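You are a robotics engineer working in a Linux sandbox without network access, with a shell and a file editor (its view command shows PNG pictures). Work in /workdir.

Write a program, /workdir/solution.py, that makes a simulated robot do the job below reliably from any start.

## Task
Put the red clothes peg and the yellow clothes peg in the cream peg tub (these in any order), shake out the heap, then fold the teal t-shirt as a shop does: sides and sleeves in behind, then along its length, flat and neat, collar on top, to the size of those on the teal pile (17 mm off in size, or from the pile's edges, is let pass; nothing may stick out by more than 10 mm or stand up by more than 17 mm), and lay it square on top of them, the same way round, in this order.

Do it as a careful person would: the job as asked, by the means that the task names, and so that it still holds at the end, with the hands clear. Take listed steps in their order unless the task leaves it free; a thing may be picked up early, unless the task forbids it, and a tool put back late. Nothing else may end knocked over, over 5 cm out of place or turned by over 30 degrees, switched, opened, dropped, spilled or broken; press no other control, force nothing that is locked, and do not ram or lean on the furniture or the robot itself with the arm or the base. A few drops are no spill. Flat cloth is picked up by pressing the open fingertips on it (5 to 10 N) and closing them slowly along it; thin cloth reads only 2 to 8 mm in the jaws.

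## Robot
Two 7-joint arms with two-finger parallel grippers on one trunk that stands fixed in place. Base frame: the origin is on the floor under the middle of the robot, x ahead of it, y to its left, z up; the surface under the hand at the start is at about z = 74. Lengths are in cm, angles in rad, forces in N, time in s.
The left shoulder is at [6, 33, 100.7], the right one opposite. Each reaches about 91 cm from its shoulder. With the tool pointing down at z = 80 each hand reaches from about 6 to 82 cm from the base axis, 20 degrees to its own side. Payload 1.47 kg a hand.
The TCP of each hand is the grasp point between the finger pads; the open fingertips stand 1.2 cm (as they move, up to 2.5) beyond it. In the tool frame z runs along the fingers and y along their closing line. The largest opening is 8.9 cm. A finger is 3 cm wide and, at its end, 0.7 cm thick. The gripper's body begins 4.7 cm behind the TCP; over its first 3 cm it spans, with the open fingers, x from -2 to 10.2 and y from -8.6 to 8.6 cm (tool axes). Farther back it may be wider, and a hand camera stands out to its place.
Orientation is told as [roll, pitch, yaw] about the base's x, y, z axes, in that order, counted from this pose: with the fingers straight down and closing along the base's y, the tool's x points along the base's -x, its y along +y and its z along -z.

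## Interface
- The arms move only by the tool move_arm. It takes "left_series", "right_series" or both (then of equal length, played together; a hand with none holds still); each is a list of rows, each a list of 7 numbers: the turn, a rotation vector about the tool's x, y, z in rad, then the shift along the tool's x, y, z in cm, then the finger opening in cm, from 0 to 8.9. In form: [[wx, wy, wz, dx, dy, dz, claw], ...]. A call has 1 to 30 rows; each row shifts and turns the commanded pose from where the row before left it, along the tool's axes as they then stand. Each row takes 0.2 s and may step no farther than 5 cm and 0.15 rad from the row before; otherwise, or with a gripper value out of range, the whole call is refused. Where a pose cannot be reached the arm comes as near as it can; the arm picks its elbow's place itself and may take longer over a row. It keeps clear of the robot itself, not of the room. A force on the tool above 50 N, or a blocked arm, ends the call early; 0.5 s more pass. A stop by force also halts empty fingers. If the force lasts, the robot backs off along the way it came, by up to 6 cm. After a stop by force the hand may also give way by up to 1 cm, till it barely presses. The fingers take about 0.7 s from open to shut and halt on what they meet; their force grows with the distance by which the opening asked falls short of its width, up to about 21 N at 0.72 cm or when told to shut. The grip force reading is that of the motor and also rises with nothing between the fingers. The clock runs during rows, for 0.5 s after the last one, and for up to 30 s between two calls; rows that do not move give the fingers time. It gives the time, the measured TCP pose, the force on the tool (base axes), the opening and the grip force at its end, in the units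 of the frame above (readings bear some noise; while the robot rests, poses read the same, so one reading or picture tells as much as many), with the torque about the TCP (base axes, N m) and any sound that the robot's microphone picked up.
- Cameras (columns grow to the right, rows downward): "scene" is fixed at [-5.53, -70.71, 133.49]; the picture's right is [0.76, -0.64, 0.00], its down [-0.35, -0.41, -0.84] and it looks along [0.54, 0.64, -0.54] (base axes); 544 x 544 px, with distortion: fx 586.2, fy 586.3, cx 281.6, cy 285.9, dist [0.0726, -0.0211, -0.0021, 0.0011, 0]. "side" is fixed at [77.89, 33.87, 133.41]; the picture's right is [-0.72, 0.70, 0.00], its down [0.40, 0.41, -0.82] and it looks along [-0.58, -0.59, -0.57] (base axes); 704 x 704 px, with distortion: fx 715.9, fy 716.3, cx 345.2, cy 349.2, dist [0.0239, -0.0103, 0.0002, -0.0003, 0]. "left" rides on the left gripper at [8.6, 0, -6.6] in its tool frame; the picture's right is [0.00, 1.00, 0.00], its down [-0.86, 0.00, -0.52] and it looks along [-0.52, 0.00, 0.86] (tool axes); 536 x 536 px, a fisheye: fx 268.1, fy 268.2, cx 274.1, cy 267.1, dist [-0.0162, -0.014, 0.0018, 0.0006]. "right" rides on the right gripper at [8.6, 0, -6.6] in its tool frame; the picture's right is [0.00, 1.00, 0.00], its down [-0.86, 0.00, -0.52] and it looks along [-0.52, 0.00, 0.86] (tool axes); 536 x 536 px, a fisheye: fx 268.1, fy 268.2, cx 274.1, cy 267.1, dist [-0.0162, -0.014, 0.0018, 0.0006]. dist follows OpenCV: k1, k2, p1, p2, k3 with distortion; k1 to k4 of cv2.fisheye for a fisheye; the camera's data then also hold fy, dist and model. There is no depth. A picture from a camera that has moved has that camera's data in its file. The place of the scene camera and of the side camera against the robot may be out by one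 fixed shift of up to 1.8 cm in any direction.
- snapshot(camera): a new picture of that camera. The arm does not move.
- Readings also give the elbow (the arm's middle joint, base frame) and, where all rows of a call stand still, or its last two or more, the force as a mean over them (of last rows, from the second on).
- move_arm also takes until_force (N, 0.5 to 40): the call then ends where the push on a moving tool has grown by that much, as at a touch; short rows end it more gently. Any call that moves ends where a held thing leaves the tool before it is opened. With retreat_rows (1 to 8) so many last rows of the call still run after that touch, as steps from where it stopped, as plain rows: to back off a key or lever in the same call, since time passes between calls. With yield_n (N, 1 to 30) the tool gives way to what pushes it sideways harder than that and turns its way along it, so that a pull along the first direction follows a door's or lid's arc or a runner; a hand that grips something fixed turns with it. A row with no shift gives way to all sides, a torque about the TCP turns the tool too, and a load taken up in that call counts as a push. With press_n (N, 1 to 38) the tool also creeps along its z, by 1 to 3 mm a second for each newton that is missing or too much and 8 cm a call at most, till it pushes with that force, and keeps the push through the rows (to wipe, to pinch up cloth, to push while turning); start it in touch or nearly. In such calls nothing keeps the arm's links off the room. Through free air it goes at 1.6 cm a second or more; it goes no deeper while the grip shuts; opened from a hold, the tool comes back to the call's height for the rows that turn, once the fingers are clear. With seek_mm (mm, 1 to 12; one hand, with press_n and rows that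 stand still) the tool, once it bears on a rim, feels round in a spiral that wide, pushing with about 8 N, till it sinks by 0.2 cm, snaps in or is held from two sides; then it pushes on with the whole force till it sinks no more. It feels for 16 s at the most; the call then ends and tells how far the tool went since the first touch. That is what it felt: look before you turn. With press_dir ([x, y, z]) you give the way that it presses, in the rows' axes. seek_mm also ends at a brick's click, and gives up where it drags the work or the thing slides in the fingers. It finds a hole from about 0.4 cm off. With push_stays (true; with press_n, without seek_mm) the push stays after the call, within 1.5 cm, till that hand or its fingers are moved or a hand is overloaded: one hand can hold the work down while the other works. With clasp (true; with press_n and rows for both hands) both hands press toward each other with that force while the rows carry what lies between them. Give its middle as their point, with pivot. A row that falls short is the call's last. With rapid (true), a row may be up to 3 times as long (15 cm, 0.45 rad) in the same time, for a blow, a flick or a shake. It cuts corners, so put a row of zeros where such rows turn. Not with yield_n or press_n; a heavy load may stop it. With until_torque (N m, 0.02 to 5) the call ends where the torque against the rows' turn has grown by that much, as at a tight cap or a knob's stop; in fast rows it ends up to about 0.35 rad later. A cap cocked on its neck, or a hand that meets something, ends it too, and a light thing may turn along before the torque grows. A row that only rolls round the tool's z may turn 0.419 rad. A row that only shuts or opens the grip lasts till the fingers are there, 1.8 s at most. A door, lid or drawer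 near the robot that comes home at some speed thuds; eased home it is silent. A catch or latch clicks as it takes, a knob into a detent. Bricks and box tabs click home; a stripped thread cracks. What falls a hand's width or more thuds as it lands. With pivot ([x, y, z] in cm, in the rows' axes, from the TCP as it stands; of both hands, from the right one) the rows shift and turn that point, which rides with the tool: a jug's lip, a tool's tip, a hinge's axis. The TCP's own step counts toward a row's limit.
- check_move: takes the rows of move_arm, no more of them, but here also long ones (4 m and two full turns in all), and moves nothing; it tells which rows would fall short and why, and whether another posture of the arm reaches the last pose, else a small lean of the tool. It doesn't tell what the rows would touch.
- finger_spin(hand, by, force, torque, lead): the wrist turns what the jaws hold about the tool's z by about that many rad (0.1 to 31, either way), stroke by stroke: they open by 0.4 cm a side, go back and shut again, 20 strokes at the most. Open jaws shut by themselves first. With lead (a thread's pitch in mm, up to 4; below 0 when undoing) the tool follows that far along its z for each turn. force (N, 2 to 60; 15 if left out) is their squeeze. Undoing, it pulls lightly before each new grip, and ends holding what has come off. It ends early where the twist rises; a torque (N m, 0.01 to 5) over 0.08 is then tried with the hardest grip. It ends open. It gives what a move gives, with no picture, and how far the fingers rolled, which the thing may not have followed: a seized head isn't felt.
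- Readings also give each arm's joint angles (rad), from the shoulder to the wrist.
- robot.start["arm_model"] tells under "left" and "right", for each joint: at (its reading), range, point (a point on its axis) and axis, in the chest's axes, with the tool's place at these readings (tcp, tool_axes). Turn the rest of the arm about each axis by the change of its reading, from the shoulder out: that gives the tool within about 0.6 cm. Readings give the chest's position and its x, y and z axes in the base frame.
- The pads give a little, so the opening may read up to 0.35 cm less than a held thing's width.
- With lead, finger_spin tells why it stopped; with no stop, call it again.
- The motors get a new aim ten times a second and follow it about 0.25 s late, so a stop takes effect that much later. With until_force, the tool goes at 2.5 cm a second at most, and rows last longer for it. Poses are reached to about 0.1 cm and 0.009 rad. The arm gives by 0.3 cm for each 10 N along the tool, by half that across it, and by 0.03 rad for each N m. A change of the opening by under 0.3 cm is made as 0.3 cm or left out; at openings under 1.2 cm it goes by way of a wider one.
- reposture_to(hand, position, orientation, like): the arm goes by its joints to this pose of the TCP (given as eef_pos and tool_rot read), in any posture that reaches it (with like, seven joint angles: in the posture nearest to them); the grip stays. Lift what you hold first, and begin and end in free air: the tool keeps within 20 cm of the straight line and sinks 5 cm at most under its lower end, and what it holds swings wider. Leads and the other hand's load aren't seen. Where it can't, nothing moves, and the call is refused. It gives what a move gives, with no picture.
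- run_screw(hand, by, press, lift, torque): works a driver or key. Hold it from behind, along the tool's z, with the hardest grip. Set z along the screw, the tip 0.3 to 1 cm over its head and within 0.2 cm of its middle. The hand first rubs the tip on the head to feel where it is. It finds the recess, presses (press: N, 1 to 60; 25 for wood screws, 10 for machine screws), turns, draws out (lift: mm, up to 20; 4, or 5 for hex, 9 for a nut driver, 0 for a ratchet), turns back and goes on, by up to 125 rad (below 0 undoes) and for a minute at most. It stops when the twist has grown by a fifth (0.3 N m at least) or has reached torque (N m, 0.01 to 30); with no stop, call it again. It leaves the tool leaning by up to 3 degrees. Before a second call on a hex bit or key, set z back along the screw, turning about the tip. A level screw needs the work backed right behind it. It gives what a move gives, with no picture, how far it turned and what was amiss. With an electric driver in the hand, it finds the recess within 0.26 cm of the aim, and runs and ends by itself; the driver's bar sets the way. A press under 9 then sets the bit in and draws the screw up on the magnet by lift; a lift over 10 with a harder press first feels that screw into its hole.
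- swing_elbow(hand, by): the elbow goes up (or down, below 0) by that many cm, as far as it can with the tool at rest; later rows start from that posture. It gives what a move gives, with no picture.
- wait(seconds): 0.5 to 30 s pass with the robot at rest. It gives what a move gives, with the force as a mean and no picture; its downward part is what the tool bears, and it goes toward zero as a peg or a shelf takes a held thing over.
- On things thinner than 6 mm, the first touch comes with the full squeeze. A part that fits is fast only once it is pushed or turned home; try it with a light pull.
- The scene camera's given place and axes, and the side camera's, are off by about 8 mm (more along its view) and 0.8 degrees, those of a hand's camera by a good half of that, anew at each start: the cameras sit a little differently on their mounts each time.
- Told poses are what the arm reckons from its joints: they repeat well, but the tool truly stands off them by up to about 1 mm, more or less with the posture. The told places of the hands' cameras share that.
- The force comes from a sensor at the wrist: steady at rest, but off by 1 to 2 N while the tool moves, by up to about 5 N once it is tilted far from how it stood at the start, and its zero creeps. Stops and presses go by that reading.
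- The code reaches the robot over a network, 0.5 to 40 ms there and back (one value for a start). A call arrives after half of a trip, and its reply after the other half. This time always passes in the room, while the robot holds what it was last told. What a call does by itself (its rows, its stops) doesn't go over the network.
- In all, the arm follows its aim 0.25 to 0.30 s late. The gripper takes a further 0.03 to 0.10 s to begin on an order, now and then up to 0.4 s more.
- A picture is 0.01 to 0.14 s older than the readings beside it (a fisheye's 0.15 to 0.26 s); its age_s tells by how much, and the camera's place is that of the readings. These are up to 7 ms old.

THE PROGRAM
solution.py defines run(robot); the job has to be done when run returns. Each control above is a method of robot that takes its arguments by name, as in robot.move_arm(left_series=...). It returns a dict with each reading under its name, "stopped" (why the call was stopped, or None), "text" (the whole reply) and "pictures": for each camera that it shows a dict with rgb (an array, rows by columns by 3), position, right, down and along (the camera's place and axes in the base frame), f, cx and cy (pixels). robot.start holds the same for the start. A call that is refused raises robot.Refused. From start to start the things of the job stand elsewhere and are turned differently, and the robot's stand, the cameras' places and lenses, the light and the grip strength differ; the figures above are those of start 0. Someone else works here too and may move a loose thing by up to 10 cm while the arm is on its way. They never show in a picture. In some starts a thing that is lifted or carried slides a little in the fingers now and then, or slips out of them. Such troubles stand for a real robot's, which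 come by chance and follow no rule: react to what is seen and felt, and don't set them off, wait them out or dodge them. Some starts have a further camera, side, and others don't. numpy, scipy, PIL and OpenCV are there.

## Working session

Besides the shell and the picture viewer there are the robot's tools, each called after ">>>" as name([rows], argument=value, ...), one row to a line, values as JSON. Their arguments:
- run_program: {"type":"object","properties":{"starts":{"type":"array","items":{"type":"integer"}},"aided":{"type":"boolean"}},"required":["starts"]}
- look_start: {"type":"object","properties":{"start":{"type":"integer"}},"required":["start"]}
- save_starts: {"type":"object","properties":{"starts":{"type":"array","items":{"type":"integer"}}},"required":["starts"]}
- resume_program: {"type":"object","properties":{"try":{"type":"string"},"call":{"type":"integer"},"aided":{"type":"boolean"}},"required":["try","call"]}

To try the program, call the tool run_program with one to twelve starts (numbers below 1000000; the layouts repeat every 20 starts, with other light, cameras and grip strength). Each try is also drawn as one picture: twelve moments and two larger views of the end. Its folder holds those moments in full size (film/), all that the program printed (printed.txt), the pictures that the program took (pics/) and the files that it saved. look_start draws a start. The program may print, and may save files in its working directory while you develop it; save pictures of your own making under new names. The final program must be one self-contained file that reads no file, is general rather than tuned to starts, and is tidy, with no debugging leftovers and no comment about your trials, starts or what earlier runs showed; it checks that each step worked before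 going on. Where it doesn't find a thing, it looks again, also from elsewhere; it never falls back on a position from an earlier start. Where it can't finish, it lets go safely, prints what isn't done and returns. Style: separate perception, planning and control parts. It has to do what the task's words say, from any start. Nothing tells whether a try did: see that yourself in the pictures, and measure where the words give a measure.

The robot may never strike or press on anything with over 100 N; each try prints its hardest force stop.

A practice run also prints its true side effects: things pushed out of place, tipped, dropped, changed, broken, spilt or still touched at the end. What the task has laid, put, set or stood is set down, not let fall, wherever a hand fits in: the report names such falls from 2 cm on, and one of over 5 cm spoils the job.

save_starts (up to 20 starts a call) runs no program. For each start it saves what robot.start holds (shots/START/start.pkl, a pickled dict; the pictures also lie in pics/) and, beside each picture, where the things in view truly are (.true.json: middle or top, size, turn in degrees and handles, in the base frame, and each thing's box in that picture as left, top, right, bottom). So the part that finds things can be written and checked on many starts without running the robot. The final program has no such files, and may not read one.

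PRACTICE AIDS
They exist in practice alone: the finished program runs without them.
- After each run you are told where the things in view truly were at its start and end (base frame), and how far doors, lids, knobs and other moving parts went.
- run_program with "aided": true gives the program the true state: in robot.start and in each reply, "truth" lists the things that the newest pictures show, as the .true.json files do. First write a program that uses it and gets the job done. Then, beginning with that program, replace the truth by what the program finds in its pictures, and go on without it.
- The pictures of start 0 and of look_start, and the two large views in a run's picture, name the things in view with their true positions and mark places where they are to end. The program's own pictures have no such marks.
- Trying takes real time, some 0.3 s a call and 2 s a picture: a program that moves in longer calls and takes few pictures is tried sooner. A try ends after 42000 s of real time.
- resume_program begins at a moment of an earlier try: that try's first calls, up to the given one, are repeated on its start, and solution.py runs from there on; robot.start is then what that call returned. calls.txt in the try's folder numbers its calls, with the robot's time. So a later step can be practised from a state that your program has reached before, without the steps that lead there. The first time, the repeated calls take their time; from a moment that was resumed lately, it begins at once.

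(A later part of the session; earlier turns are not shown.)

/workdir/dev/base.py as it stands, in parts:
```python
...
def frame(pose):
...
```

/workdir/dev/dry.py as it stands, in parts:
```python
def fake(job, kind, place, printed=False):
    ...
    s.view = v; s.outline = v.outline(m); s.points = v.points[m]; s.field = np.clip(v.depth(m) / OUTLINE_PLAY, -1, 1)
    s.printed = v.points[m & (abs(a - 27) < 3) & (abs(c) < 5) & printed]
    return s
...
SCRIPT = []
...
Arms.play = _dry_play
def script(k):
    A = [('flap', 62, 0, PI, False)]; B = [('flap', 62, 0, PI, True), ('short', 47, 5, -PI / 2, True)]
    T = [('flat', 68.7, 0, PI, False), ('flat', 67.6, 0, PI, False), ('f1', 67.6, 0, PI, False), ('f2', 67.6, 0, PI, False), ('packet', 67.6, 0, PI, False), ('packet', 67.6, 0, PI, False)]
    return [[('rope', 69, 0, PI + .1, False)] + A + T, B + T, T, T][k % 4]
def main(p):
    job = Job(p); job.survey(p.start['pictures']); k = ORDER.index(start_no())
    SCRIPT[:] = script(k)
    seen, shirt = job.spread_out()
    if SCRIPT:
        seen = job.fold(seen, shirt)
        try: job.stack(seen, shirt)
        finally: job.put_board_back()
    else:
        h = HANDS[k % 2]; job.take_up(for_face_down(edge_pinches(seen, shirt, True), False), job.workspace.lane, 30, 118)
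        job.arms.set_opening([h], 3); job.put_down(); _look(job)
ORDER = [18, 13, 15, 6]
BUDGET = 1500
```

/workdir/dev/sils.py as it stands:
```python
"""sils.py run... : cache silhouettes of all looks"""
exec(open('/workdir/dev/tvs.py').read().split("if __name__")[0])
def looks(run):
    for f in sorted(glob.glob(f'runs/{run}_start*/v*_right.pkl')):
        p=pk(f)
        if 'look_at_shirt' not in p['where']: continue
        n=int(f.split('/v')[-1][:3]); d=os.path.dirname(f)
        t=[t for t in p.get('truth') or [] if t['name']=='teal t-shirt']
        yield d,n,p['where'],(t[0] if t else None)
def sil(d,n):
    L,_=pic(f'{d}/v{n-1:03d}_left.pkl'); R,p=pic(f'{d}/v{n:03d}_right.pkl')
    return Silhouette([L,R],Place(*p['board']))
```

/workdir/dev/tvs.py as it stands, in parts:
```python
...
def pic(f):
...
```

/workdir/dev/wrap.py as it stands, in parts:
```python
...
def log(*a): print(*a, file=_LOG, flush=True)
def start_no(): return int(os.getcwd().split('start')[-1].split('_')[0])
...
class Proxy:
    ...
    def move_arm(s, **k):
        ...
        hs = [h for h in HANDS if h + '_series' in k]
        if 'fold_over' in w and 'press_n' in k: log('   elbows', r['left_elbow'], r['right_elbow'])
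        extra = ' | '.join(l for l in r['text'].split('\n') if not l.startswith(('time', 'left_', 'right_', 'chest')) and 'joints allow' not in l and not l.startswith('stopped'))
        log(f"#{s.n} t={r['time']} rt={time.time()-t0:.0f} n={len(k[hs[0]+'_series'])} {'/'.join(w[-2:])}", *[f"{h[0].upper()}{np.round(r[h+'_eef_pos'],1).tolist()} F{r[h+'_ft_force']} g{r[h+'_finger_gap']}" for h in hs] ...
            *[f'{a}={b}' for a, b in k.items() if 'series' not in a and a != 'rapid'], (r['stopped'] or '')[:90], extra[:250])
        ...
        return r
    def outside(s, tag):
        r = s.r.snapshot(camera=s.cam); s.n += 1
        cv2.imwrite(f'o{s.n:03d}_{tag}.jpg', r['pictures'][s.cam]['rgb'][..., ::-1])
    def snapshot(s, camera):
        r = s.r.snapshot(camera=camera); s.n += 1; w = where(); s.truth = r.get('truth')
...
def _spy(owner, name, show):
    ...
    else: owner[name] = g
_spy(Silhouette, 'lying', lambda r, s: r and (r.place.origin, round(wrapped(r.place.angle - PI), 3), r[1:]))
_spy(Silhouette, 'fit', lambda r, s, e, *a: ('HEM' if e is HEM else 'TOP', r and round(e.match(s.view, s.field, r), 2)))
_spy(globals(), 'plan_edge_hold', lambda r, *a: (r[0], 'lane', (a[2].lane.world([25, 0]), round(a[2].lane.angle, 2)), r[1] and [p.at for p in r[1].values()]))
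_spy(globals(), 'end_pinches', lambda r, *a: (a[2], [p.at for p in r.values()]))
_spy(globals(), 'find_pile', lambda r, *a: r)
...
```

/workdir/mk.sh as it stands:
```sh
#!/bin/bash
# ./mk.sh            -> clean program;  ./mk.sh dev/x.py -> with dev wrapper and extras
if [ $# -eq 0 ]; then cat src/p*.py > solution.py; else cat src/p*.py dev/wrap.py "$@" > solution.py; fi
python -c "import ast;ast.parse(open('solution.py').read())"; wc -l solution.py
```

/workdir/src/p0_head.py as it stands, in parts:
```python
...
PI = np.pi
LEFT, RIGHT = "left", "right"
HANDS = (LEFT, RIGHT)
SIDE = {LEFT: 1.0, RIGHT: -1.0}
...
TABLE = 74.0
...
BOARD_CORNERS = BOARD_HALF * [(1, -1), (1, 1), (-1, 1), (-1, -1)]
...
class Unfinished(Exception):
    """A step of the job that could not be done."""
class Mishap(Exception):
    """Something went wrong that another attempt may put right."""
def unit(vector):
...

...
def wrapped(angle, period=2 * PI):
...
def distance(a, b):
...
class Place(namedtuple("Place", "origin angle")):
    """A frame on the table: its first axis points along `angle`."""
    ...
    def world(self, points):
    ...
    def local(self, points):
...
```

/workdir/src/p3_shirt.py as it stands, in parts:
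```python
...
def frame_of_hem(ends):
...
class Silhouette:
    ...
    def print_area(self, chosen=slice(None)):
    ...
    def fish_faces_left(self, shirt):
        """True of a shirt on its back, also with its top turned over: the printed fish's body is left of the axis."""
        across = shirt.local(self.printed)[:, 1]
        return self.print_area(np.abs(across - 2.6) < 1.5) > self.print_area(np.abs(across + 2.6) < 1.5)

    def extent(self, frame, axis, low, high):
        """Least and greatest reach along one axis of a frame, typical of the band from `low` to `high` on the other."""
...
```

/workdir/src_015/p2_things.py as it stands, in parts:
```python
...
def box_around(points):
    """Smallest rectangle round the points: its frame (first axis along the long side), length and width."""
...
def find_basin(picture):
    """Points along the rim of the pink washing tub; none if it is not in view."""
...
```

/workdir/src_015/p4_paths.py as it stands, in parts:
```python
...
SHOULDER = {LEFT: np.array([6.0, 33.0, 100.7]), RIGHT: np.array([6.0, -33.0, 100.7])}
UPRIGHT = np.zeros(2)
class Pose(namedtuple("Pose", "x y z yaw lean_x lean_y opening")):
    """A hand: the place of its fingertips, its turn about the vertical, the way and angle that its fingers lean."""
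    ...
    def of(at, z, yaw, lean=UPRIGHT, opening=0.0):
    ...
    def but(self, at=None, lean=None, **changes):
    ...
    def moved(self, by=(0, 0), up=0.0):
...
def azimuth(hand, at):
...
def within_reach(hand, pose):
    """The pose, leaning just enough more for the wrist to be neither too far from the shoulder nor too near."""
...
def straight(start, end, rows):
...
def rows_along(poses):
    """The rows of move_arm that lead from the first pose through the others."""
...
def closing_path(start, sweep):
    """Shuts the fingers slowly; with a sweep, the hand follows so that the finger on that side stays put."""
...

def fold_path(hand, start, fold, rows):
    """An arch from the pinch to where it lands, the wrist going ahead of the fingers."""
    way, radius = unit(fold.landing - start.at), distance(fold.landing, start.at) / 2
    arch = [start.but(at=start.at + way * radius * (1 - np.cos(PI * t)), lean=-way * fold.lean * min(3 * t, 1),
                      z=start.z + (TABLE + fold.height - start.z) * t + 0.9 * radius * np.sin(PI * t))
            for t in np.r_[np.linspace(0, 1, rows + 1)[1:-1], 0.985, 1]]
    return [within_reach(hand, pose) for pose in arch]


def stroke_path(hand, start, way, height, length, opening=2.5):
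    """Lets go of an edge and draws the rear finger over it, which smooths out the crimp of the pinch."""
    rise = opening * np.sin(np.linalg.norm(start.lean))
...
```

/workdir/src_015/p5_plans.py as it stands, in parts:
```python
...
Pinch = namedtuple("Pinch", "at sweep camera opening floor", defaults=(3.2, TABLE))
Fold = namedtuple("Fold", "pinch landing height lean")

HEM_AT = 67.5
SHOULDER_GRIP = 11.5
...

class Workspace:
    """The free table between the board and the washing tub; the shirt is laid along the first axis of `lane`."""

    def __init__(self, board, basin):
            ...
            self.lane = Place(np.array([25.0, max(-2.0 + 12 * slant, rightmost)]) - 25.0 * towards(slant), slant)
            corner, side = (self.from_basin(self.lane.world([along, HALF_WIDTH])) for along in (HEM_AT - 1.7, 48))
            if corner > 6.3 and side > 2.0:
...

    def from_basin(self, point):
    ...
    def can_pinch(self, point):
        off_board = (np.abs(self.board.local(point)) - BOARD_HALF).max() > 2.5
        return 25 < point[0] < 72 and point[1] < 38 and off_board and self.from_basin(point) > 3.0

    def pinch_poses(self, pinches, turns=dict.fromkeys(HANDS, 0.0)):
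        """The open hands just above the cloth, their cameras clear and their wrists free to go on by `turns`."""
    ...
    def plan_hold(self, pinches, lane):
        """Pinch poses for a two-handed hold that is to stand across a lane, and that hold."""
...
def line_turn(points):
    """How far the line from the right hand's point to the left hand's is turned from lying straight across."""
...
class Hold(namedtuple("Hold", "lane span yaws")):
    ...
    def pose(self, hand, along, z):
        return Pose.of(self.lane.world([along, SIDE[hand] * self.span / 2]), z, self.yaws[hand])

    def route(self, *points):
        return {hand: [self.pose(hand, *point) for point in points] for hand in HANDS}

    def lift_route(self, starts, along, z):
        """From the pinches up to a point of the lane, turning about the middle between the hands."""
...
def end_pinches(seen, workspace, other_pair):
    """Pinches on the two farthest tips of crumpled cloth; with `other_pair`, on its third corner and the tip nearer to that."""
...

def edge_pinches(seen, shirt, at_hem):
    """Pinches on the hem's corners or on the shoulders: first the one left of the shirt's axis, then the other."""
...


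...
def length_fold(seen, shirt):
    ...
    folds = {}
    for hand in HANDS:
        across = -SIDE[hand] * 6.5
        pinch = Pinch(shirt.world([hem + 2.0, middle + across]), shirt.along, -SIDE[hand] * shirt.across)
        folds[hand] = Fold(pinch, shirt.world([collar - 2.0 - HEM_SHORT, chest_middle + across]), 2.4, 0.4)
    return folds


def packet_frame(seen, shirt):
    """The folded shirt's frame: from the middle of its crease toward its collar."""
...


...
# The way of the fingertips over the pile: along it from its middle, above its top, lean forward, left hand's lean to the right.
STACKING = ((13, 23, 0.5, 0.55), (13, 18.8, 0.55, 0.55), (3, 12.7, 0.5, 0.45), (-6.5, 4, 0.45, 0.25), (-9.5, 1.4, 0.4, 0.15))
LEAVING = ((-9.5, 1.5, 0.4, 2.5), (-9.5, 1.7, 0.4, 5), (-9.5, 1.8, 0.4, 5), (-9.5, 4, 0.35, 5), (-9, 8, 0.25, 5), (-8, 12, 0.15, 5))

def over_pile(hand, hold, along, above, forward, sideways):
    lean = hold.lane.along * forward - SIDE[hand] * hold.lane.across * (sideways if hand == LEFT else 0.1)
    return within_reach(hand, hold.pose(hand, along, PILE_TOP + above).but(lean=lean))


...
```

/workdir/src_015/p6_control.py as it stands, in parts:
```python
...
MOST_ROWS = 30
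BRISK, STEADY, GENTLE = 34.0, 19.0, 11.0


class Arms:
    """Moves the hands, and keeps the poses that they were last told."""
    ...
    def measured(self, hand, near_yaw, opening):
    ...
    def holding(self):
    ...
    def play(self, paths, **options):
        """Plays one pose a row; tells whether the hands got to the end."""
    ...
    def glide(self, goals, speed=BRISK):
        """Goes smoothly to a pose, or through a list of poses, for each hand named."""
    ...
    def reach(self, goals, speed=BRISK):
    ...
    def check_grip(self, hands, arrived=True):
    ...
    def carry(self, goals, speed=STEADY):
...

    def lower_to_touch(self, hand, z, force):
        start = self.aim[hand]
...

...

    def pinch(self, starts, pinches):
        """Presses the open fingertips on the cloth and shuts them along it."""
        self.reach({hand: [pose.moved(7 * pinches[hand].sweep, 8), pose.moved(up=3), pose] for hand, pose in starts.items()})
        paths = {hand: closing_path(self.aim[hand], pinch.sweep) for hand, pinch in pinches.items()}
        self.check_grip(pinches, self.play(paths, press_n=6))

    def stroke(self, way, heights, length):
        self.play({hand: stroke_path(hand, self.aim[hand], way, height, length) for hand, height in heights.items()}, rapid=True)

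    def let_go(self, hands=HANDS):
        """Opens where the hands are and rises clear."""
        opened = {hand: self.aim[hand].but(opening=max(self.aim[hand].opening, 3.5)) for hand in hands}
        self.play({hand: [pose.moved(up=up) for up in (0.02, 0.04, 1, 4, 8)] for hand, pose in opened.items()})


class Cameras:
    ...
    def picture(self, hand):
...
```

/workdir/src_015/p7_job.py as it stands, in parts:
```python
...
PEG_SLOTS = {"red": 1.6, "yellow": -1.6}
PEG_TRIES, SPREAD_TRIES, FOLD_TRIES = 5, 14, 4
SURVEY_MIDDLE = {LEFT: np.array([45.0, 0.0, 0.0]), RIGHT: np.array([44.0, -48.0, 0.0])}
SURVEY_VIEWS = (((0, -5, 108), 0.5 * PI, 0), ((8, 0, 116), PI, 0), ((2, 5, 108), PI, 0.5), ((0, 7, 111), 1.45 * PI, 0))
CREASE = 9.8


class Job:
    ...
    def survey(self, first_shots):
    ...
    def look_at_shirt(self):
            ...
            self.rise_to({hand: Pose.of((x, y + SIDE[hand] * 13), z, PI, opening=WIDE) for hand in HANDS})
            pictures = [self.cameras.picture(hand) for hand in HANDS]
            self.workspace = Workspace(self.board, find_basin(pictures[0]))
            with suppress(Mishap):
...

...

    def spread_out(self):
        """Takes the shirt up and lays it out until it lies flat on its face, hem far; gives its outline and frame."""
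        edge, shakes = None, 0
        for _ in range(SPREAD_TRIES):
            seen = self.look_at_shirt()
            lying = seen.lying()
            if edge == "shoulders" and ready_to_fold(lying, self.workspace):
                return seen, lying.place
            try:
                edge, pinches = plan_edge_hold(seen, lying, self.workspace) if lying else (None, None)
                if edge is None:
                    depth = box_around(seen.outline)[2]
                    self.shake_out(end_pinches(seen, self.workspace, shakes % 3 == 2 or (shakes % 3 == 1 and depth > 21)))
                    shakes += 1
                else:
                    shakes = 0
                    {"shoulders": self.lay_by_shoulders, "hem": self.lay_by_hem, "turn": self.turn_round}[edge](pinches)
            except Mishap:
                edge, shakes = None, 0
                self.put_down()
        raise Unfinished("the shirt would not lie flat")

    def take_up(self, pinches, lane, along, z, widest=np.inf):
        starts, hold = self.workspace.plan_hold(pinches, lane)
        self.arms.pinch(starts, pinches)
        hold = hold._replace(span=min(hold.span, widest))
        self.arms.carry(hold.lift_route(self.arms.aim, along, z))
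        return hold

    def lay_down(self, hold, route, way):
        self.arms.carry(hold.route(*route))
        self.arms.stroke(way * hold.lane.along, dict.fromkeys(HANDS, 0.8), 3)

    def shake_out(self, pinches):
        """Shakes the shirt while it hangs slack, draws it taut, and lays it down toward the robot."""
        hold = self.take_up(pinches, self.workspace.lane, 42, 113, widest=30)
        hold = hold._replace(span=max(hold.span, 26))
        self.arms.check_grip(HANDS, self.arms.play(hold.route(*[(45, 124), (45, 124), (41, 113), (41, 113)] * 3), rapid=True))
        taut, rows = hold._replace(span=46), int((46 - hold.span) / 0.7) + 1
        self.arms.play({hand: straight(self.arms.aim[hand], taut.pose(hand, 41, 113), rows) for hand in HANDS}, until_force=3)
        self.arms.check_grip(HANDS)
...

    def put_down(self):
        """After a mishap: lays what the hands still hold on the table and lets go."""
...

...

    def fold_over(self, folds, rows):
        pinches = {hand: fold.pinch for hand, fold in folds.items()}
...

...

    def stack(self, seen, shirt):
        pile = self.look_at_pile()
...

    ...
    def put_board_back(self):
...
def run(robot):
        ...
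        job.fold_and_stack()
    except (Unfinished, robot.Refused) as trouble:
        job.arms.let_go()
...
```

```bash
cd /workdir && cat > /tmp/l.py <<'E'
exec(open('/workdir/dev/sils.py').read())
seen=set()
for d,n,w,t in looks('015'):
    if d in seen: continue
    seen.add(d)
    L,p=pic(f'{d}/v{n-1:03d}_left.pkl'); w=Workspace(Place(*p['board']),find_basin(L))
    free=[y for y in np.arange(-5,30,.5) if w.from_basin((61,y))>0]
    print(d[9:],'board left',w.board.world(BOARD_CORNERS)[:,1].max().round(1),'lane25',w.lane.world([25,0]).round(1),'lane47',w.lane.world([47,0]).round(1),round(w.lane.angle,2),'basin y at 61:',max(free))
E
python /tmp/l.py; sed -n 15,30p dev/e8.py
```

```text
start0 board left -28.9 lane25 [25. -2.] lane47 [47. -2.] 0.0 basin y at 61: 20.0
start1 board left -30.0 lane25 [25. -2.] lane47 [47. -2.] 0.0 basin y at 61: 21.5
start10 board left -29.3 lane25 [25. -2.] lane47 [47. -2.] 0.0 basin y at 61: 22.5
start13 board left -35.1 lane25 [25.  -3.3] lane47 [46.9 -5.7] -0.11 basin y at 61: 15.0
start15 board left -30.3 lane25 [25. -2.] lane47 [47. -2.] 0.0 basin y at 61: 29.5
start16 board left -29.3 lane25 [25. -2.] lane47 [47. -2.] 0.0 basin y at 61: 21.5
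start17 board left -36.2 lane25 [25.  -2.1] lane47 [47.  -2.3] -0.01 basin y at 61: 20.0
start18 board left -40.0 lane25 [25.  -3.9] lane47 [46.7 -7.4] -0.16 basin y at 61: 11.5
start2 board left -33.3 lane25 [25.  -3.1] lane47 [46.9 -5.1] -0.09 basin y at 61: 15.5
start3 board left -37.6 lane25 [25.  -2.4] lane47 [47. -3.] -0.03 basin y at 61: 18.0
start6 board left -28.7 lane25 [25. -2.] lane47 [47. -2.] 0.0 basin y at 61: 29.5
start8 board left -29.2 lane25 [25.  -2.4] lane47 [47. -3.] -0.03 basin y at 61: 19.5
    t0,t1,s0,s1,sr=[(0.6,0.5,0.6,0.2,0.15),(0.6,0.5,0.75,0.35,0.0),(0.6,0.35,0.6,0.2,0.15),(0.6,0.5,0.6,0.3,0.35)][n]
    log('RES',t0,t1,s0,s1,sr)
    for x in (41,44,47,50):
        out=[]
        for y in (-48,-44,-40,-36,-32,-28):
            P=b.line(lay_path(b,np.array([x,y]),0,t0,t1,s0,s1,sr),4.0,0.14)
            t=robot.check_move(**{h+'_series':b.rows(h,p[:30]) for h,p in P.items()})['text']
            log(x,y,len(P[L]),t)
            o=''
            for l in t.split('\n'):
                m=re.match(r'(\w)\w+ hand would fall short: row ([\d, ]+) \(row \d+: (.*?);.*?short by ([\d.]+)',l)
                if m: o+=f"{m[1]}{int(m[2].split(',')[0])-len(P[L])}x{len(m[2].split(','))}{'S' if 'stretched' in m[3] else 'B' if 'body' in m[3] else 'O' if 'other' in m[3] else 'J'}{m[4]} "
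            out.append(f'{o or "ok":22}')
        log('RES',x,'|'.join(out))
```

```bash
cd /workdir && python - <<'E'
def edit(f,*pairs):
    s=open(f).read()
    for p in pairs:
        if len(p)==2:
            assert s.count(p[0])==1,(f,p[0],s.count(p[0])); s=s.replace(*p)
        else:
            a=s.index(p[0]); b=s.index(p[1],a); s=s[:a]+p[2]+s[b:]
    open(f,'w').write(s)
open('dev/ed.py','w').write('''def edit(f,*pairs):
    s=open(f).read()
    for p in pairs:
        if len(p)==2:
            assert s.count(p[0])==1,(f,p[0],s.count(p[0])); s=s.replace(*p)
        else:
            a=s.index(p[0]); b=s.index(p[1],a) if p[1] else len(s); s=s[:a]+p[2]+s[b:]
    open(f,'w').write(s)
''')
edit('src/p3_shirt.py',
('''        across = shirt.local(self.printed)[:, 1]
''','''        across = shirt.local(self.printed)[:, 1]
        if self.print_area() > 20:
            across -= (across.min() + across.max()) / 2
'''))
edit('src/p4_paths.py',
("def fold_path(","def stroke_path(",'''def fold_path(hand, start, fold, rows):
    """An arch from the hand's place to its mirror image beyond the crease, the wrist going ahead of the fingers."""
    way, off = unit(fold.landing - fold.pinch.at), start.at - fold.pinch.at
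    radius = distance(fold.landing, fold.pinch.at) / 2 - off @ way
    arch = [start.but(at=start.at + way * radius * (1 - np.cos(PI * t)), lean=-way * fold.lean * min(3 * t, 1),
                      z=start.z + (TABLE + fold.height - start.z) * t + 0.9 * radius * np.sin(PI * t))
            for t in np.r_[np.linspace(0, 1, rows + 1)[1:-1], 0.985, 1]]
    return [within_reach(hand, pose) for pose in arch]


'''))
edit('src/p5_plans.py',
("HEM_AT = 67.5","\n\nclass Workspace",'''HEM_AT = 68.0
HEM_STRETCH = 0.0
CREASE = 9.3
SECOND_SLEEVE_HEIGHT = 1.7
HEM_SHORT = 0.2
PACKET_GRIP = 6.4
'''),
("(HEM_AT - 1.7, 48)","(HEM_AT - 2.2, 48)"),
("return 25 < point[0] < 72","return 24.5 < point[0] < 72"),
("def edge_pinches(","def packet_frame(",'''def hem_pinches(hem, face_up):
    """Pinches on the hem's corners, shared out so that the shirt comes down on its face when laid away from the robot."""
    shirt = frame_of_hem(hem)
    pinches = [Pinch(corner + 2.05 * shirt.along - 1.2 * side * shirt.across, shirt.along, side * shirt.across, 3.4)
               for side, corner in zip((1, -1), hem)]
    return dict(zip(HANDS if face_up else HANDS[::-1], pinches))


def changed_over(pinches):
    return {LEFT: pinches[RIGHT], RIGHT: pinches[LEFT]}


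def hands_would_cross(pinches):
    def stretch(shared_out):
        return max(distance(pinch.at, SHOULDER[hand][:2]) for hand, pinch in shared_out.items())

    return abs(line_turn(pinches)) > 1.85 or stretch(pinches) > max(67, stretch(changed_over(pinches)))


def ready_to_fold(lying, lane):
    if lying is None or lying.face_up or not lying.flat or distance(*lying.hem) < 28.5:
        return False
    return distance(lying.place.origin, lane.world([HEM_AT, 0])) < 3.5 and abs(wrapped(lying.place.angle - lane.angle - PI)) < 0.15


def side_fold(seen, shirt, side):
    """Folds for the hem's corner and the sleeve that turn one side in; the side left of the shirt's axis comes second."""
    inward, second = -side * shirt.across, side > 0
    outline = shirt.local(seen.outline)
    sleeve = outline[(outline[:, 0] > 28) & (outline[:, 0] < 37)]
    tip = sleeve[np.argmax(side * sleeve[:, 1])]
    corner_across = seen.extent(shirt, 1, 2, 4)[int(second)] - side * 1.7
    corner = (seen.extent(shirt, 0, corner_across - 0.8, corner_across + 0.8)[0] + 1.7, corner_across)
    far, near = (RIGHT, LEFT) if second else (LEFT, RIGHT)
    grips = {far: (corner, CREASE - 0.3, 1.1, 0.2),
             near: (tip - (0, side * 2.2), CREASE, SECOND_SLEEVE_HEIGHT if second else 1.2, 0.6)}
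    folds = {}
    for hand, (point, line, height, lean) in grips.items():
        pinch = Pinch(shirt.world(point), inward, -shirt.along, 3.0)
        folds[hand] = Fold(pinch, pinch.at + inward * (2 * (side * point[1] - line) - 0.6), height, lean)
    return folds


def length_fold(seen, shirt):
    """Folds for both hands that bring the narrowed shirt's hem over to its collar."""
    hem_middle, chest_middle = seen.extent(shirt, 1, 3, 10).mean(), seen.extent(shirt, 1, 24, 36).mean()
    collar = np.mean([seen.extent(shirt, 0, across - 0.6, across + 0.6)[1] for across in (-5.3, 5.3)])
    places = {hand: hem_middle - SIDE[hand] * PACKET_GRIP for hand in HANDS}
    hems = {hand: seen.extent(shirt, 0, across - 1, across + 1)[0] for hand, across in places.items()}
    crease = (collar - HEM_SHORT + np.mean(list(hems.values()))) / 2
    folds = {}
    for hand, across in places.items():
        along = hems[hand] + 2.0
        pinch = Pinch(shirt.world([along, across]), shirt.along, -SIDE[hand] * shirt.across)
        folds[hand] = Fold(pinch, shirt.world([2 * crease - along, across - hem_middle + chest_middle]), 2.4, 0.4)
    return folds


'''))
edit('src/p6_control.py',
("BRISK, STEADY, GENTLE = 34.0, 19.0, 11.0\n","BRISK, STEADY, GENTLE = 34.0, 19.0, 11.0\nPINCH_TRIES = 3\nELBOW_OUT = 0.5\n"),
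("    def lower_to_touch(",'''    def settle_elbow(self, hand):
        """Sets the elbow a little outward again; left to itself it drifts toward the trunk or a joint's end."""
        aim = self.aim[hand]
        toward = azimuth(hand, aim.at)
        if abs(self.reading[hand + "_joint angles"][2] - ELBOW_OUT) > 0.2:
            like = [-SIDE[hand] * toward - ELBOW_OUT, 0.4, ELBOW_OUT, 1.6, 0, 1.3, SIDE[hand] * (aim.yaw - toward - PI)]
            with suppress(self.robot.Refused):
                self.reading = self.robot.reposture_to(hand=hand, position=self.reading[hand + "_eef_pos"],
                                                       orientation=self.reading[hand + "_tool_rot"], like=list(map(float, like)))
                self.aim[hand] = self.measured(hand, aim.yaw, aim.opening)

    def lower_to_touch('''),
("    def pinch(self","    def stroke(",'''    def pinch(self, starts, pinches):
        """Presses the open fingertips on the cloth and shuts them along it; a hand that gets nothing tries farther in."""
        routes = {hand: [pose.moved(7 * pinches[hand].sweep, 8), pose.moved(up=3), pose] for hand, pose in starts.items()}
        for tries in range(1, PINCH_TRIES + 1):
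            self.reach(routes)
            self.play({hand: closing_path(self.aim[hand], pinches[hand].sweep) for hand in routes}, press_n=6)
            again = {hand: pose.moved(tries * (0.9 * pinches[hand].sweep - 0.5 * pinches[hand].camera))
                     for hand, pose in starts.items() if hand not in self.holding()}
            if not again:
                return
            routes = {hand: [starts[hand].moved(up=3), pose.moved(up=3), pose] for hand, pose in again.items()}
        raise Mishap("the cloth could not be pinched")

'''))
edit('src/p7_job.py',
("CREASE = 9.8\n","SIDE_STROKE = 4\n"),
("PEG_TRIES, SPREAD_TRIES, FOLD_TRIES = 5, 14, 4","PEG_TRIES, SPREAD_TRIES, FOLD_TRIES = 5, 16, 4"),
('''            pictures = [self.cameras.picture(hand) for hand in HANDS]
''','''            for hand in HANDS:
                self.arms.settle_elbow(hand)
            pictures = [self.cameras.picture(hand) for hand in HANDS]
'''),
("    def spread_out(","    def put_down(",'''    def spread_out(self):
        """Takes the shirt up and lays it out until it lies flat on its face, hem far; gives its outline and frame."""
        shakes = lays = 0
        for _ in range(SPREAD_TRIES):
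            seen = self.look_at_shirt()
            lying = seen.lying()
            if ready_to_fold(lying, self.workspace.lane):
                return seen, lying.place
            pinches = hem_pinches(lying.hem, lying.face_up) if lying and lays < 3 else {}
            try:
                if pinches and all(self.workspace.can_pinch(pinch.at) for pinch in pinches.values()):
                    shakes, lays = 0, lays + 1
                    self.lay_by_hem(self.turn_round(pinches) if hands_would_cross(pinches) else pinches)
                else:
                    shakes, lays = shakes + 1, 0
                    spread_wide = box_around(seen.outline)[2] > 21
                    self.shake_out(end_pinches(seen, self.workspace, shakes % 3 == 0 or (shakes % 3 == 2 and spread_wide)))
            except Mishap:
                self.put_down()
        raise Unfinished("the shirt would not lie flat")

    def take_up(self, pinches, lane, along, z, widest=np.inf):
        starts, hold = self.workspace.plan_hold(pinches, lane)
        self.arms.pinch(starts, pinches)
        hold = hold._replace(span=min(distance(self.arms.aim[LEFT].at, self.arms.aim[RIGHT].at), widest))
        self.arms.carry(hold.lift_route(self.arms.aim, along, z))
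        return hold

    def lay_down(self, hold, route):
        self.arms.carry(hold.route(*route))
        self.arms.stroke(hold.lane.along, dict.fromkeys(HANDS, 0.8), 3)

    def shake_out(self, pinches):
        """Shakes the shirt while it hangs slack, draws it taut, and lays it down toward the robot."""
        hold = self.take_up(pinches, self.workspace.lane, 42, 113, widest=30)
        hold = hold._replace(span=max(hold.span, 26))
        jerks = hold.route(*[(45, 124), (45, 124), (41, 113), (41, 113)] * 3)
        self.arms.check_grip(HANDS, self.arms.play(jerks, rapid=True))
        taut, rows = hold._replace(span=46), int((46 - hold.span) / 0.7) + 1
        self.arms.play({hand: straight(self.arms.aim[hand], taut.pose(hand, 41, 113), rows) for hand in HANDS}, until_force=3)
        self.arms.check_grip(HANDS)
        hold = hold._replace(span=distance(self.arms.aim[LEFT].at, self.arms.aim[RIGHT].at) - 1.0)
        self.arms.carry(hold.route((43, 113), (60, 113), (62, 107), (45, 87.5), (28, 75.6)), 21)
        self.arms.let_go()

    def lay_by_hem(self, pinches):
        hold = self.take_up(pinches, self.workspace.lane, 16, 118.6)
        hold = hold._replace(span=hold.span + HEM_STRETCH)
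        self.lay_down(hold, [(18, 115.6), (30, 108.6), (HEM_AT - 5.5, 76.6), (HEM_AT - 2, 74.9)])

    def turn_round(self, pinches):
        """Takes the hem with the hands changed over and puts it down crosswise; gives the pinches that can now be made."""
        lane = self.workspace.lane
        crosswise = Place(lane.world([47, 0]), lane.angle + PI / 2)
        hold = self.take_up(changed_over(pinches), crosswise, -4, 114)
        self.lay_down(hold, [(-9.5, 107), (-9.5, 95), (5, 76.6), (8, 74.9)])
        hem = self.look_at_shirt().hem()
        if hem is None or distance(hem.mean(0), crosswise.world([10, 0])) > 6:
            raise Mishap("the hem did not come down flat")
        return hem_pinches(hem, face_up=True)

'''),
("    def fold_over(","    def stack(",'''    def fold_over(self, folds, rows, stroke):
        pinches = {hand: fold.pinch for hand, fold in folds.items()}
        self.arms.pinch(self.workspace.pinch_poses(pinches), pinches)
        paths = {hand: fold_path(hand, self.arms.aim[hand], fold, rows) for hand, fold in folds.items()}
        if not self.arms.play(paths, rapid=True):
            self.arms.glide({hand: path[-1].but(lean=UPRIGHT) for hand, path in paths.items()}, GENTLE)
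        self.arms.stroke(pinches[LEFT].sweep, {hand: fold.height for hand, fold in folds.items()}, stroke)
        return self.look_at_shirt()

    def fold(self, seen, shirt):
        for side in (-1, 1):
            seen = self.fold_over(side_fold(seen, shirt, side), 10, SIDE_STROKE)
            if any(abs(max(side * seen.extent(shirt, 1, *band)) - CREASE) > 2.0 for band in ((4, 16), (24, 36))):
                raise Mishap("a side did not fold in straight")
        seen = self.fold_over(length_fold(seen, shirt), 14, 4)
        if np.ptp(seen.extent(shirt, 0, -6, 6)) > 25:
            raise Mishap("the shirt did not fold in half")
        return seen

'''),
("except (Unfinished, robot.Refused)","except (Unfinished, Mishap, robot.Refused)"))
edit('src/p5_plans.py',
("        return Pose.of(self.lane.world([along, SIDE[hand] * self.span / 2]), z, self.yaws[hand])\n","        return Pose.of(self.lane.world([along, SIDE[hand] * self.span / 2]), z, self.yaws[hand])\n"),
("return {hand: [self.pose(hand, *point) for point in points] for hand in HANDS}","return {hand: [within_reach(hand, self.pose(hand, *point)) for point in points] for hand in HANDS}"))
E
grep -n "glide" -A4 src/p6_control.py | head -20
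```

```text
59:    def glide(self, goals, speed=BRISK):
60-        """Goes smoothly to a pose, or through a list of poses, for each hand named."""
61-        routes = {hand: [goal] if isinstance(goal, Pose) else goal for hand, goal in goals.items()}
62-        routes = {hand: [self.aim[hand]] + [within_reach(hand, pose) for pose in route] for hand, route in routes.items()}
63-        return self.play(eased(routes, speed), rapid=True)
--
66:        if not self.glide(goals, speed):
67-            raise Mishap("a hand did not get to its place")
68-
69-    def check_grip(self, hands, arrived=True):
70-        if not arrived or set(hands) - set(self.holding()):
--
74:        self.check_grip(goals, self.glide(goals, speed))
75-
76-    def settle_elbow(self, hand):
77-        """Sets the elbow a little outward again; left to itself it drifts toward the trunk or a joint's end."""
78-        aim = self.aim[hand]
```

```bash
cd /workdir && python - <<'E'
exec(open('dev/ed.py').read())
edit('src/p5_plans.py',
("STACKING = (","\n\ndef over_pile",'''STACKING = ((13.3, 23, 0.5, 0.55), (13.3, 18.8, 0.55, 0.55), (3.3, 12.7, 0.5, 0.45), (-6.2, 4, 0.45, 0.25), (-9.2, 1.4, 0.4, 0.15))
LEAVING = ((-9.2, 1.5, 0.4, 2.5), (-9.2, 1.7, 0.4, 5), (-9.2, 1.8, 0.4, 5), (-9.2, 4, 0.35, 5), (-8.7, 8, 0.25, 5), (-7.7, 12, 0.15, 5))
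'''))
edit('dev/wrap.py',
("_spy(Silhouette, 'lying'","_spy(globals(), 'end_pinches'",'''_spy(Silhouette, 'lying', lambda r, s: r and ('UP' if r.face_up else 'dn', 'FLAT' if r.flat else 'hem', round(distance(*r.hem), 1), r.place.origin, round(wrapped(r.place.angle - PI), 3)))
_spy(globals(), 'hands_would_cross', lambda r, *a: ('TURN' if r else 'HEM', [p.at for p in a[0].values()]))
_spy(globals(), 'side_fold', lambda r, s, sh, side: (side, [s.extent(sh, 1, *band) for band in ((2, 8), (10, 20), (24, 30), (32, 38))]))
_spy(globals(), 'length_fold', lambda r, s, sh: (0, [s.extent(sh, 1, *band) for band in ((2, 8), (10, 20), (24, 30), (32, 38))]))
'''),
("        if 'fold_over' in w and 'press_n' in k: log('   elbows', r['left_elbow'], r['right_elbow'])\n",""),
("""g{r[h+'_finger_gap']}" for h in hs],""","""g{r[h+'_finger_gap']} e{np.round(r[h+'_elbow']).astype(int).tolist()}" for h in hs],"""),
("    def outside(s, tag):",'''    def reposture_to(s, **k):
        t0 = time.time()
        try: r = s.r.reposture_to(**k)
        except s.Refused as e: log('   reposture refused', e); raise
        s.n += 1; h = k['hand']; log(f"#{s.n} t={r['time']} rt={time.time()-t0:.0f} reposture {h}", s.job.arms.reading[h + '_joint angles'], '->', r[h + '_joint angles'], r[h + '_elbow'], np.subtract(r[h + '_eef_pos'], k['position']))
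        return r
    def outside(s, tag):'''))
edit('dev/dry.py',
("(abs(a - 27) < 3) & (abs(c) < 5) & printed]","(abs(a - 20) < 1.5) & (abs(c - 1.5) < 3.5) & printed]"),
("def script(k):",None,'''def script(k):
    A = [('flap', 50, 0, PI, False)]; B = [('flap', 50, 0, PI, True), ('short', 47, 10, -PI / 2, True)]
    C = [('flat', 68, 0, PI, True), ('short', 47, 10, -PI / 2, True)]
    D = [('flap', 42, -19, PI / 2, True)]; E = [('flap', 42, 18, -PI / 2, True)]; F = [('flap', 26, 0, 0, True)]
    T = [('flat', 68, 0, PI, False), ('f1', 68, 0, PI, False), ('f2', 68, 0, PI, False), ('packet', 68, 0, PI, False), ('packet', 68, 0, PI, False)]
    S = [('rope', 69, 0, PI + .1, False)]
    return [S + B + T, C + T, S + A + T, B + T, D + E + T, F + C + T][k]
_carry = Job.lay_down
def _lay_down(self, hold, route):
    if abs(hold.lane.angle) > 1:
        for z in (107, 95):
            for c in (-12, -15, -18, -21):
                P = {h: straight(self.arms.aim[h], hold.pose(h, c, z), 8) for h in HANDS}
                t = self.arms.robot.r.check_move(**{h + '_series': rows_along([self.arms.aim[h]] + P[h]) for h in HANDS})['text']
                log('   check', z, c, t[:130].replace('\\n', ' '))
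    _carry(self, hold, route)
Job.lay_down = _lay_down
_fo = Job.fold_over
_fp = fold_path
def main(p):
    global ELBOW_OUT
    job = Job(p); job.survey(p.start['pictures']); k = ORDER.index(start_no())
    ELBOW_OUT = [0.5, 0.5, 0.0, 0.0, 0.5, 1.0][k]
    SCRIPT[:] = script(k)
    seen, shirt = job.spread_out()
    for side in (-1, 1): seen = job.fold_over(side_fold(seen, shirt, side), 10, 4)
    folds = length_fold(seen, shirt); pinches = {hand: fold.pinch for hand, fold in folds.items()}
    pinch = job.arms.pinch
    def pinch_and_check(*a):
        pinch(*a)
        for dx in (1.5, 3, 4.5, 6):
            P = {h: fold_path(h, job.arms.aim[h], f._replace(landing=f.landing - (dx, 0)), 14) for h, f in folds.items()}
            log('   check fold', dx, p.r.check_move(**{h + '_series': rows_along([job.arms.aim[h]] + P[h]) for h in HANDS})['text'][:130].replace('\\n', ' '))
    job.arms.pinch = pinch_and_check
    seen = job.fold_over(folds, 14, 4); job.arms.pinch = pinch
    try: job.stack(seen, shirt)
    finally: job.put_board_back()
ORDER = [18, 13, 2, 10, 3, 6]
BUDGET = 1500
'''))
edit('dev/mock.py',("    def snapshot(",'''    def reposture_to(s,**k): return s.r
    def check_move(s,**k): return dict(text='ok')
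    def snapshot('''))
E
./mk.sh dev/dry.py && python dev/mock.py 18 13 2 10 3 6; for s in 18 13 2 10 3 6; do grep -E "Mishap|Trace|Error|cross|lying|END" /tmp/mock_start$s/log.txt | cut -c1-150; echo; done
```

```text
1402 solution.py
CRASH
CRASH
CRASH
   > lying None
   > lying ('dn', 'hem', 31.8, array([49.95, -1.95]), 0.0)
   > hands_would_cross ('HEM', [array([ 47.9 , -16.65]), array([47.9 , 12.75])])
   > lying ('dn', 'hem', 31.8, array([46.95,  7.95]), 1.571)
   > hands_would_cross ('TURN', [array([61.65,  5.9 ]), array([32.25,  5.9 ])])
   !! Mishap ('the hem did not come down flat',) ['spread_out', 'turn_round']
   > lying None
   > lying None
   > lying None
   > lying None
Traceback (most recent call last):
IndexError: pop from empty list
END 2

   > lying ('UP', 'FLAT', 31.8, array([67.95, -1.95]), 0.003)
   > hands_would_cross ('TURN', [array([ 65.9 , -16.65]), array([65.9 , 12.75])])
   > lying ('dn', 'FLAT', 31.8, array([67.95, -1.95]), 0.003)
END 3

   > lying None
   > lying ('dn', 'hem', 31.8, array([49.95, -1.95]), 0.0)
   > hands_would_cross ('HEM', [array([ 47.9 , -16.65]), array([47.9 , 12.75])])
   > lying ('dn', 'FLAT', 31.8, array([67.95, -1.95]), 0.003)
END 2

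   > lying ('dn', 'hem', 31.8, array([49.95, -1.95]), 0.0)
   > hands_would_cross ('HEM', [array([ 47.9 , -16.65]), array([47.9 , 12.75])])
   > lying ('dn', 'hem', 31.8, array([46.95,  7.95]), 1.571)
   > hands_would_cross ('TURN', [array([61.65,  5.9 ]), array([32.25,  5.9 ])])
   !! Mishap ('the hem did not come down flat',) ['spread_out', 'turn_round']
   > lying None
   > lying None
   > lying None
   > lying None
Traceback (most recent call last):
IndexError: pop from empty list
END 2

   > lying ('dn', 'hem', 31.8, array([ 42., -21.]), -1.571)
   > hands_would_cross ('TURN', [array([ 27.3 , -18.95]), array([ 56.7 , -18.95])])
   !! Mishap ('the hem did not come down flat',) ['spread_out', 'turn_round']
   > lying ('dn', 'FLAT', 31.8, array([67.95, -1.95]), 0.003)
END 2

   > lying ('dn', 'hem', 31.8, array([25.95, -1.95]), -3.142)
   > hands_would_cross ('TURN', [array([28.  , 12.75]), array([ 28.  , -16.65])])
   !! Mishap ('the hem did not come down flat',) ['spread_out', 'turn_round']
   > lying ('dn', 'hem', 31.8, array([46.95,  7.95]), 1.571)
   > hands_would_cross ('TURN', [array([61.65,  5.9 ]), array([32.25,  5.9 ])])
   !! Mishap ('the hem did not come down flat',) ['spread_out', 'turn_round']
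   > lying None
   > lying None
   > lying None
   > lying None
Traceback (most recent call last):
IndexError: pop from empty list
END 2
```

```bash
cd /workdir && sed -i 's/(abs(c - 1.5) < 3.5)/(abs(c - 2.6) < 2)/' dev/dry.py && ./mk.sh dev/dry.py && python dev/mock.py 18 13 2 10 3 6; for s in 18 13 2 10 3 6; do grep -E "Mishap|Trace|Error|cross|END" /tmp/mock_start$s/log.txt | cut -c1-150; echo; done
```

```text
1402 solution.py
   > hands_would_cross ('TURN', [array([ 47.9 , -16.65]), array([47.9 , 12.75])])
END 3

   > hands_would_cross ('TURN', [array([ 65.9 , -16.65]), array([65.9 , 12.75])])
END 3

   > hands_would_cross ('HEM', [array([ 47.9 , -16.65]), array([47.9 , 12.75])])
END 3

   > hands_would_cross ('TURN', [array([ 47.9 , -16.65]), array([47.9 , 12.75])])
END 2

   > hands_would_cross ('HEM', [array([ 27.3 , -18.95]), array([ 56.7 , -18.95])])
   > hands_would_cross ('HEM', [array([56.7, 14. ]), array([27.3, 14. ])])
END 2

   > hands_would_cross ('HEM', [array([28.  , 12.75]), array([ 28.  , -16.65])])
   > hands_would_cross ('TURN', [array([ 65.9 , -16.65]), array([65.9 , 12.75])])
END 2
```

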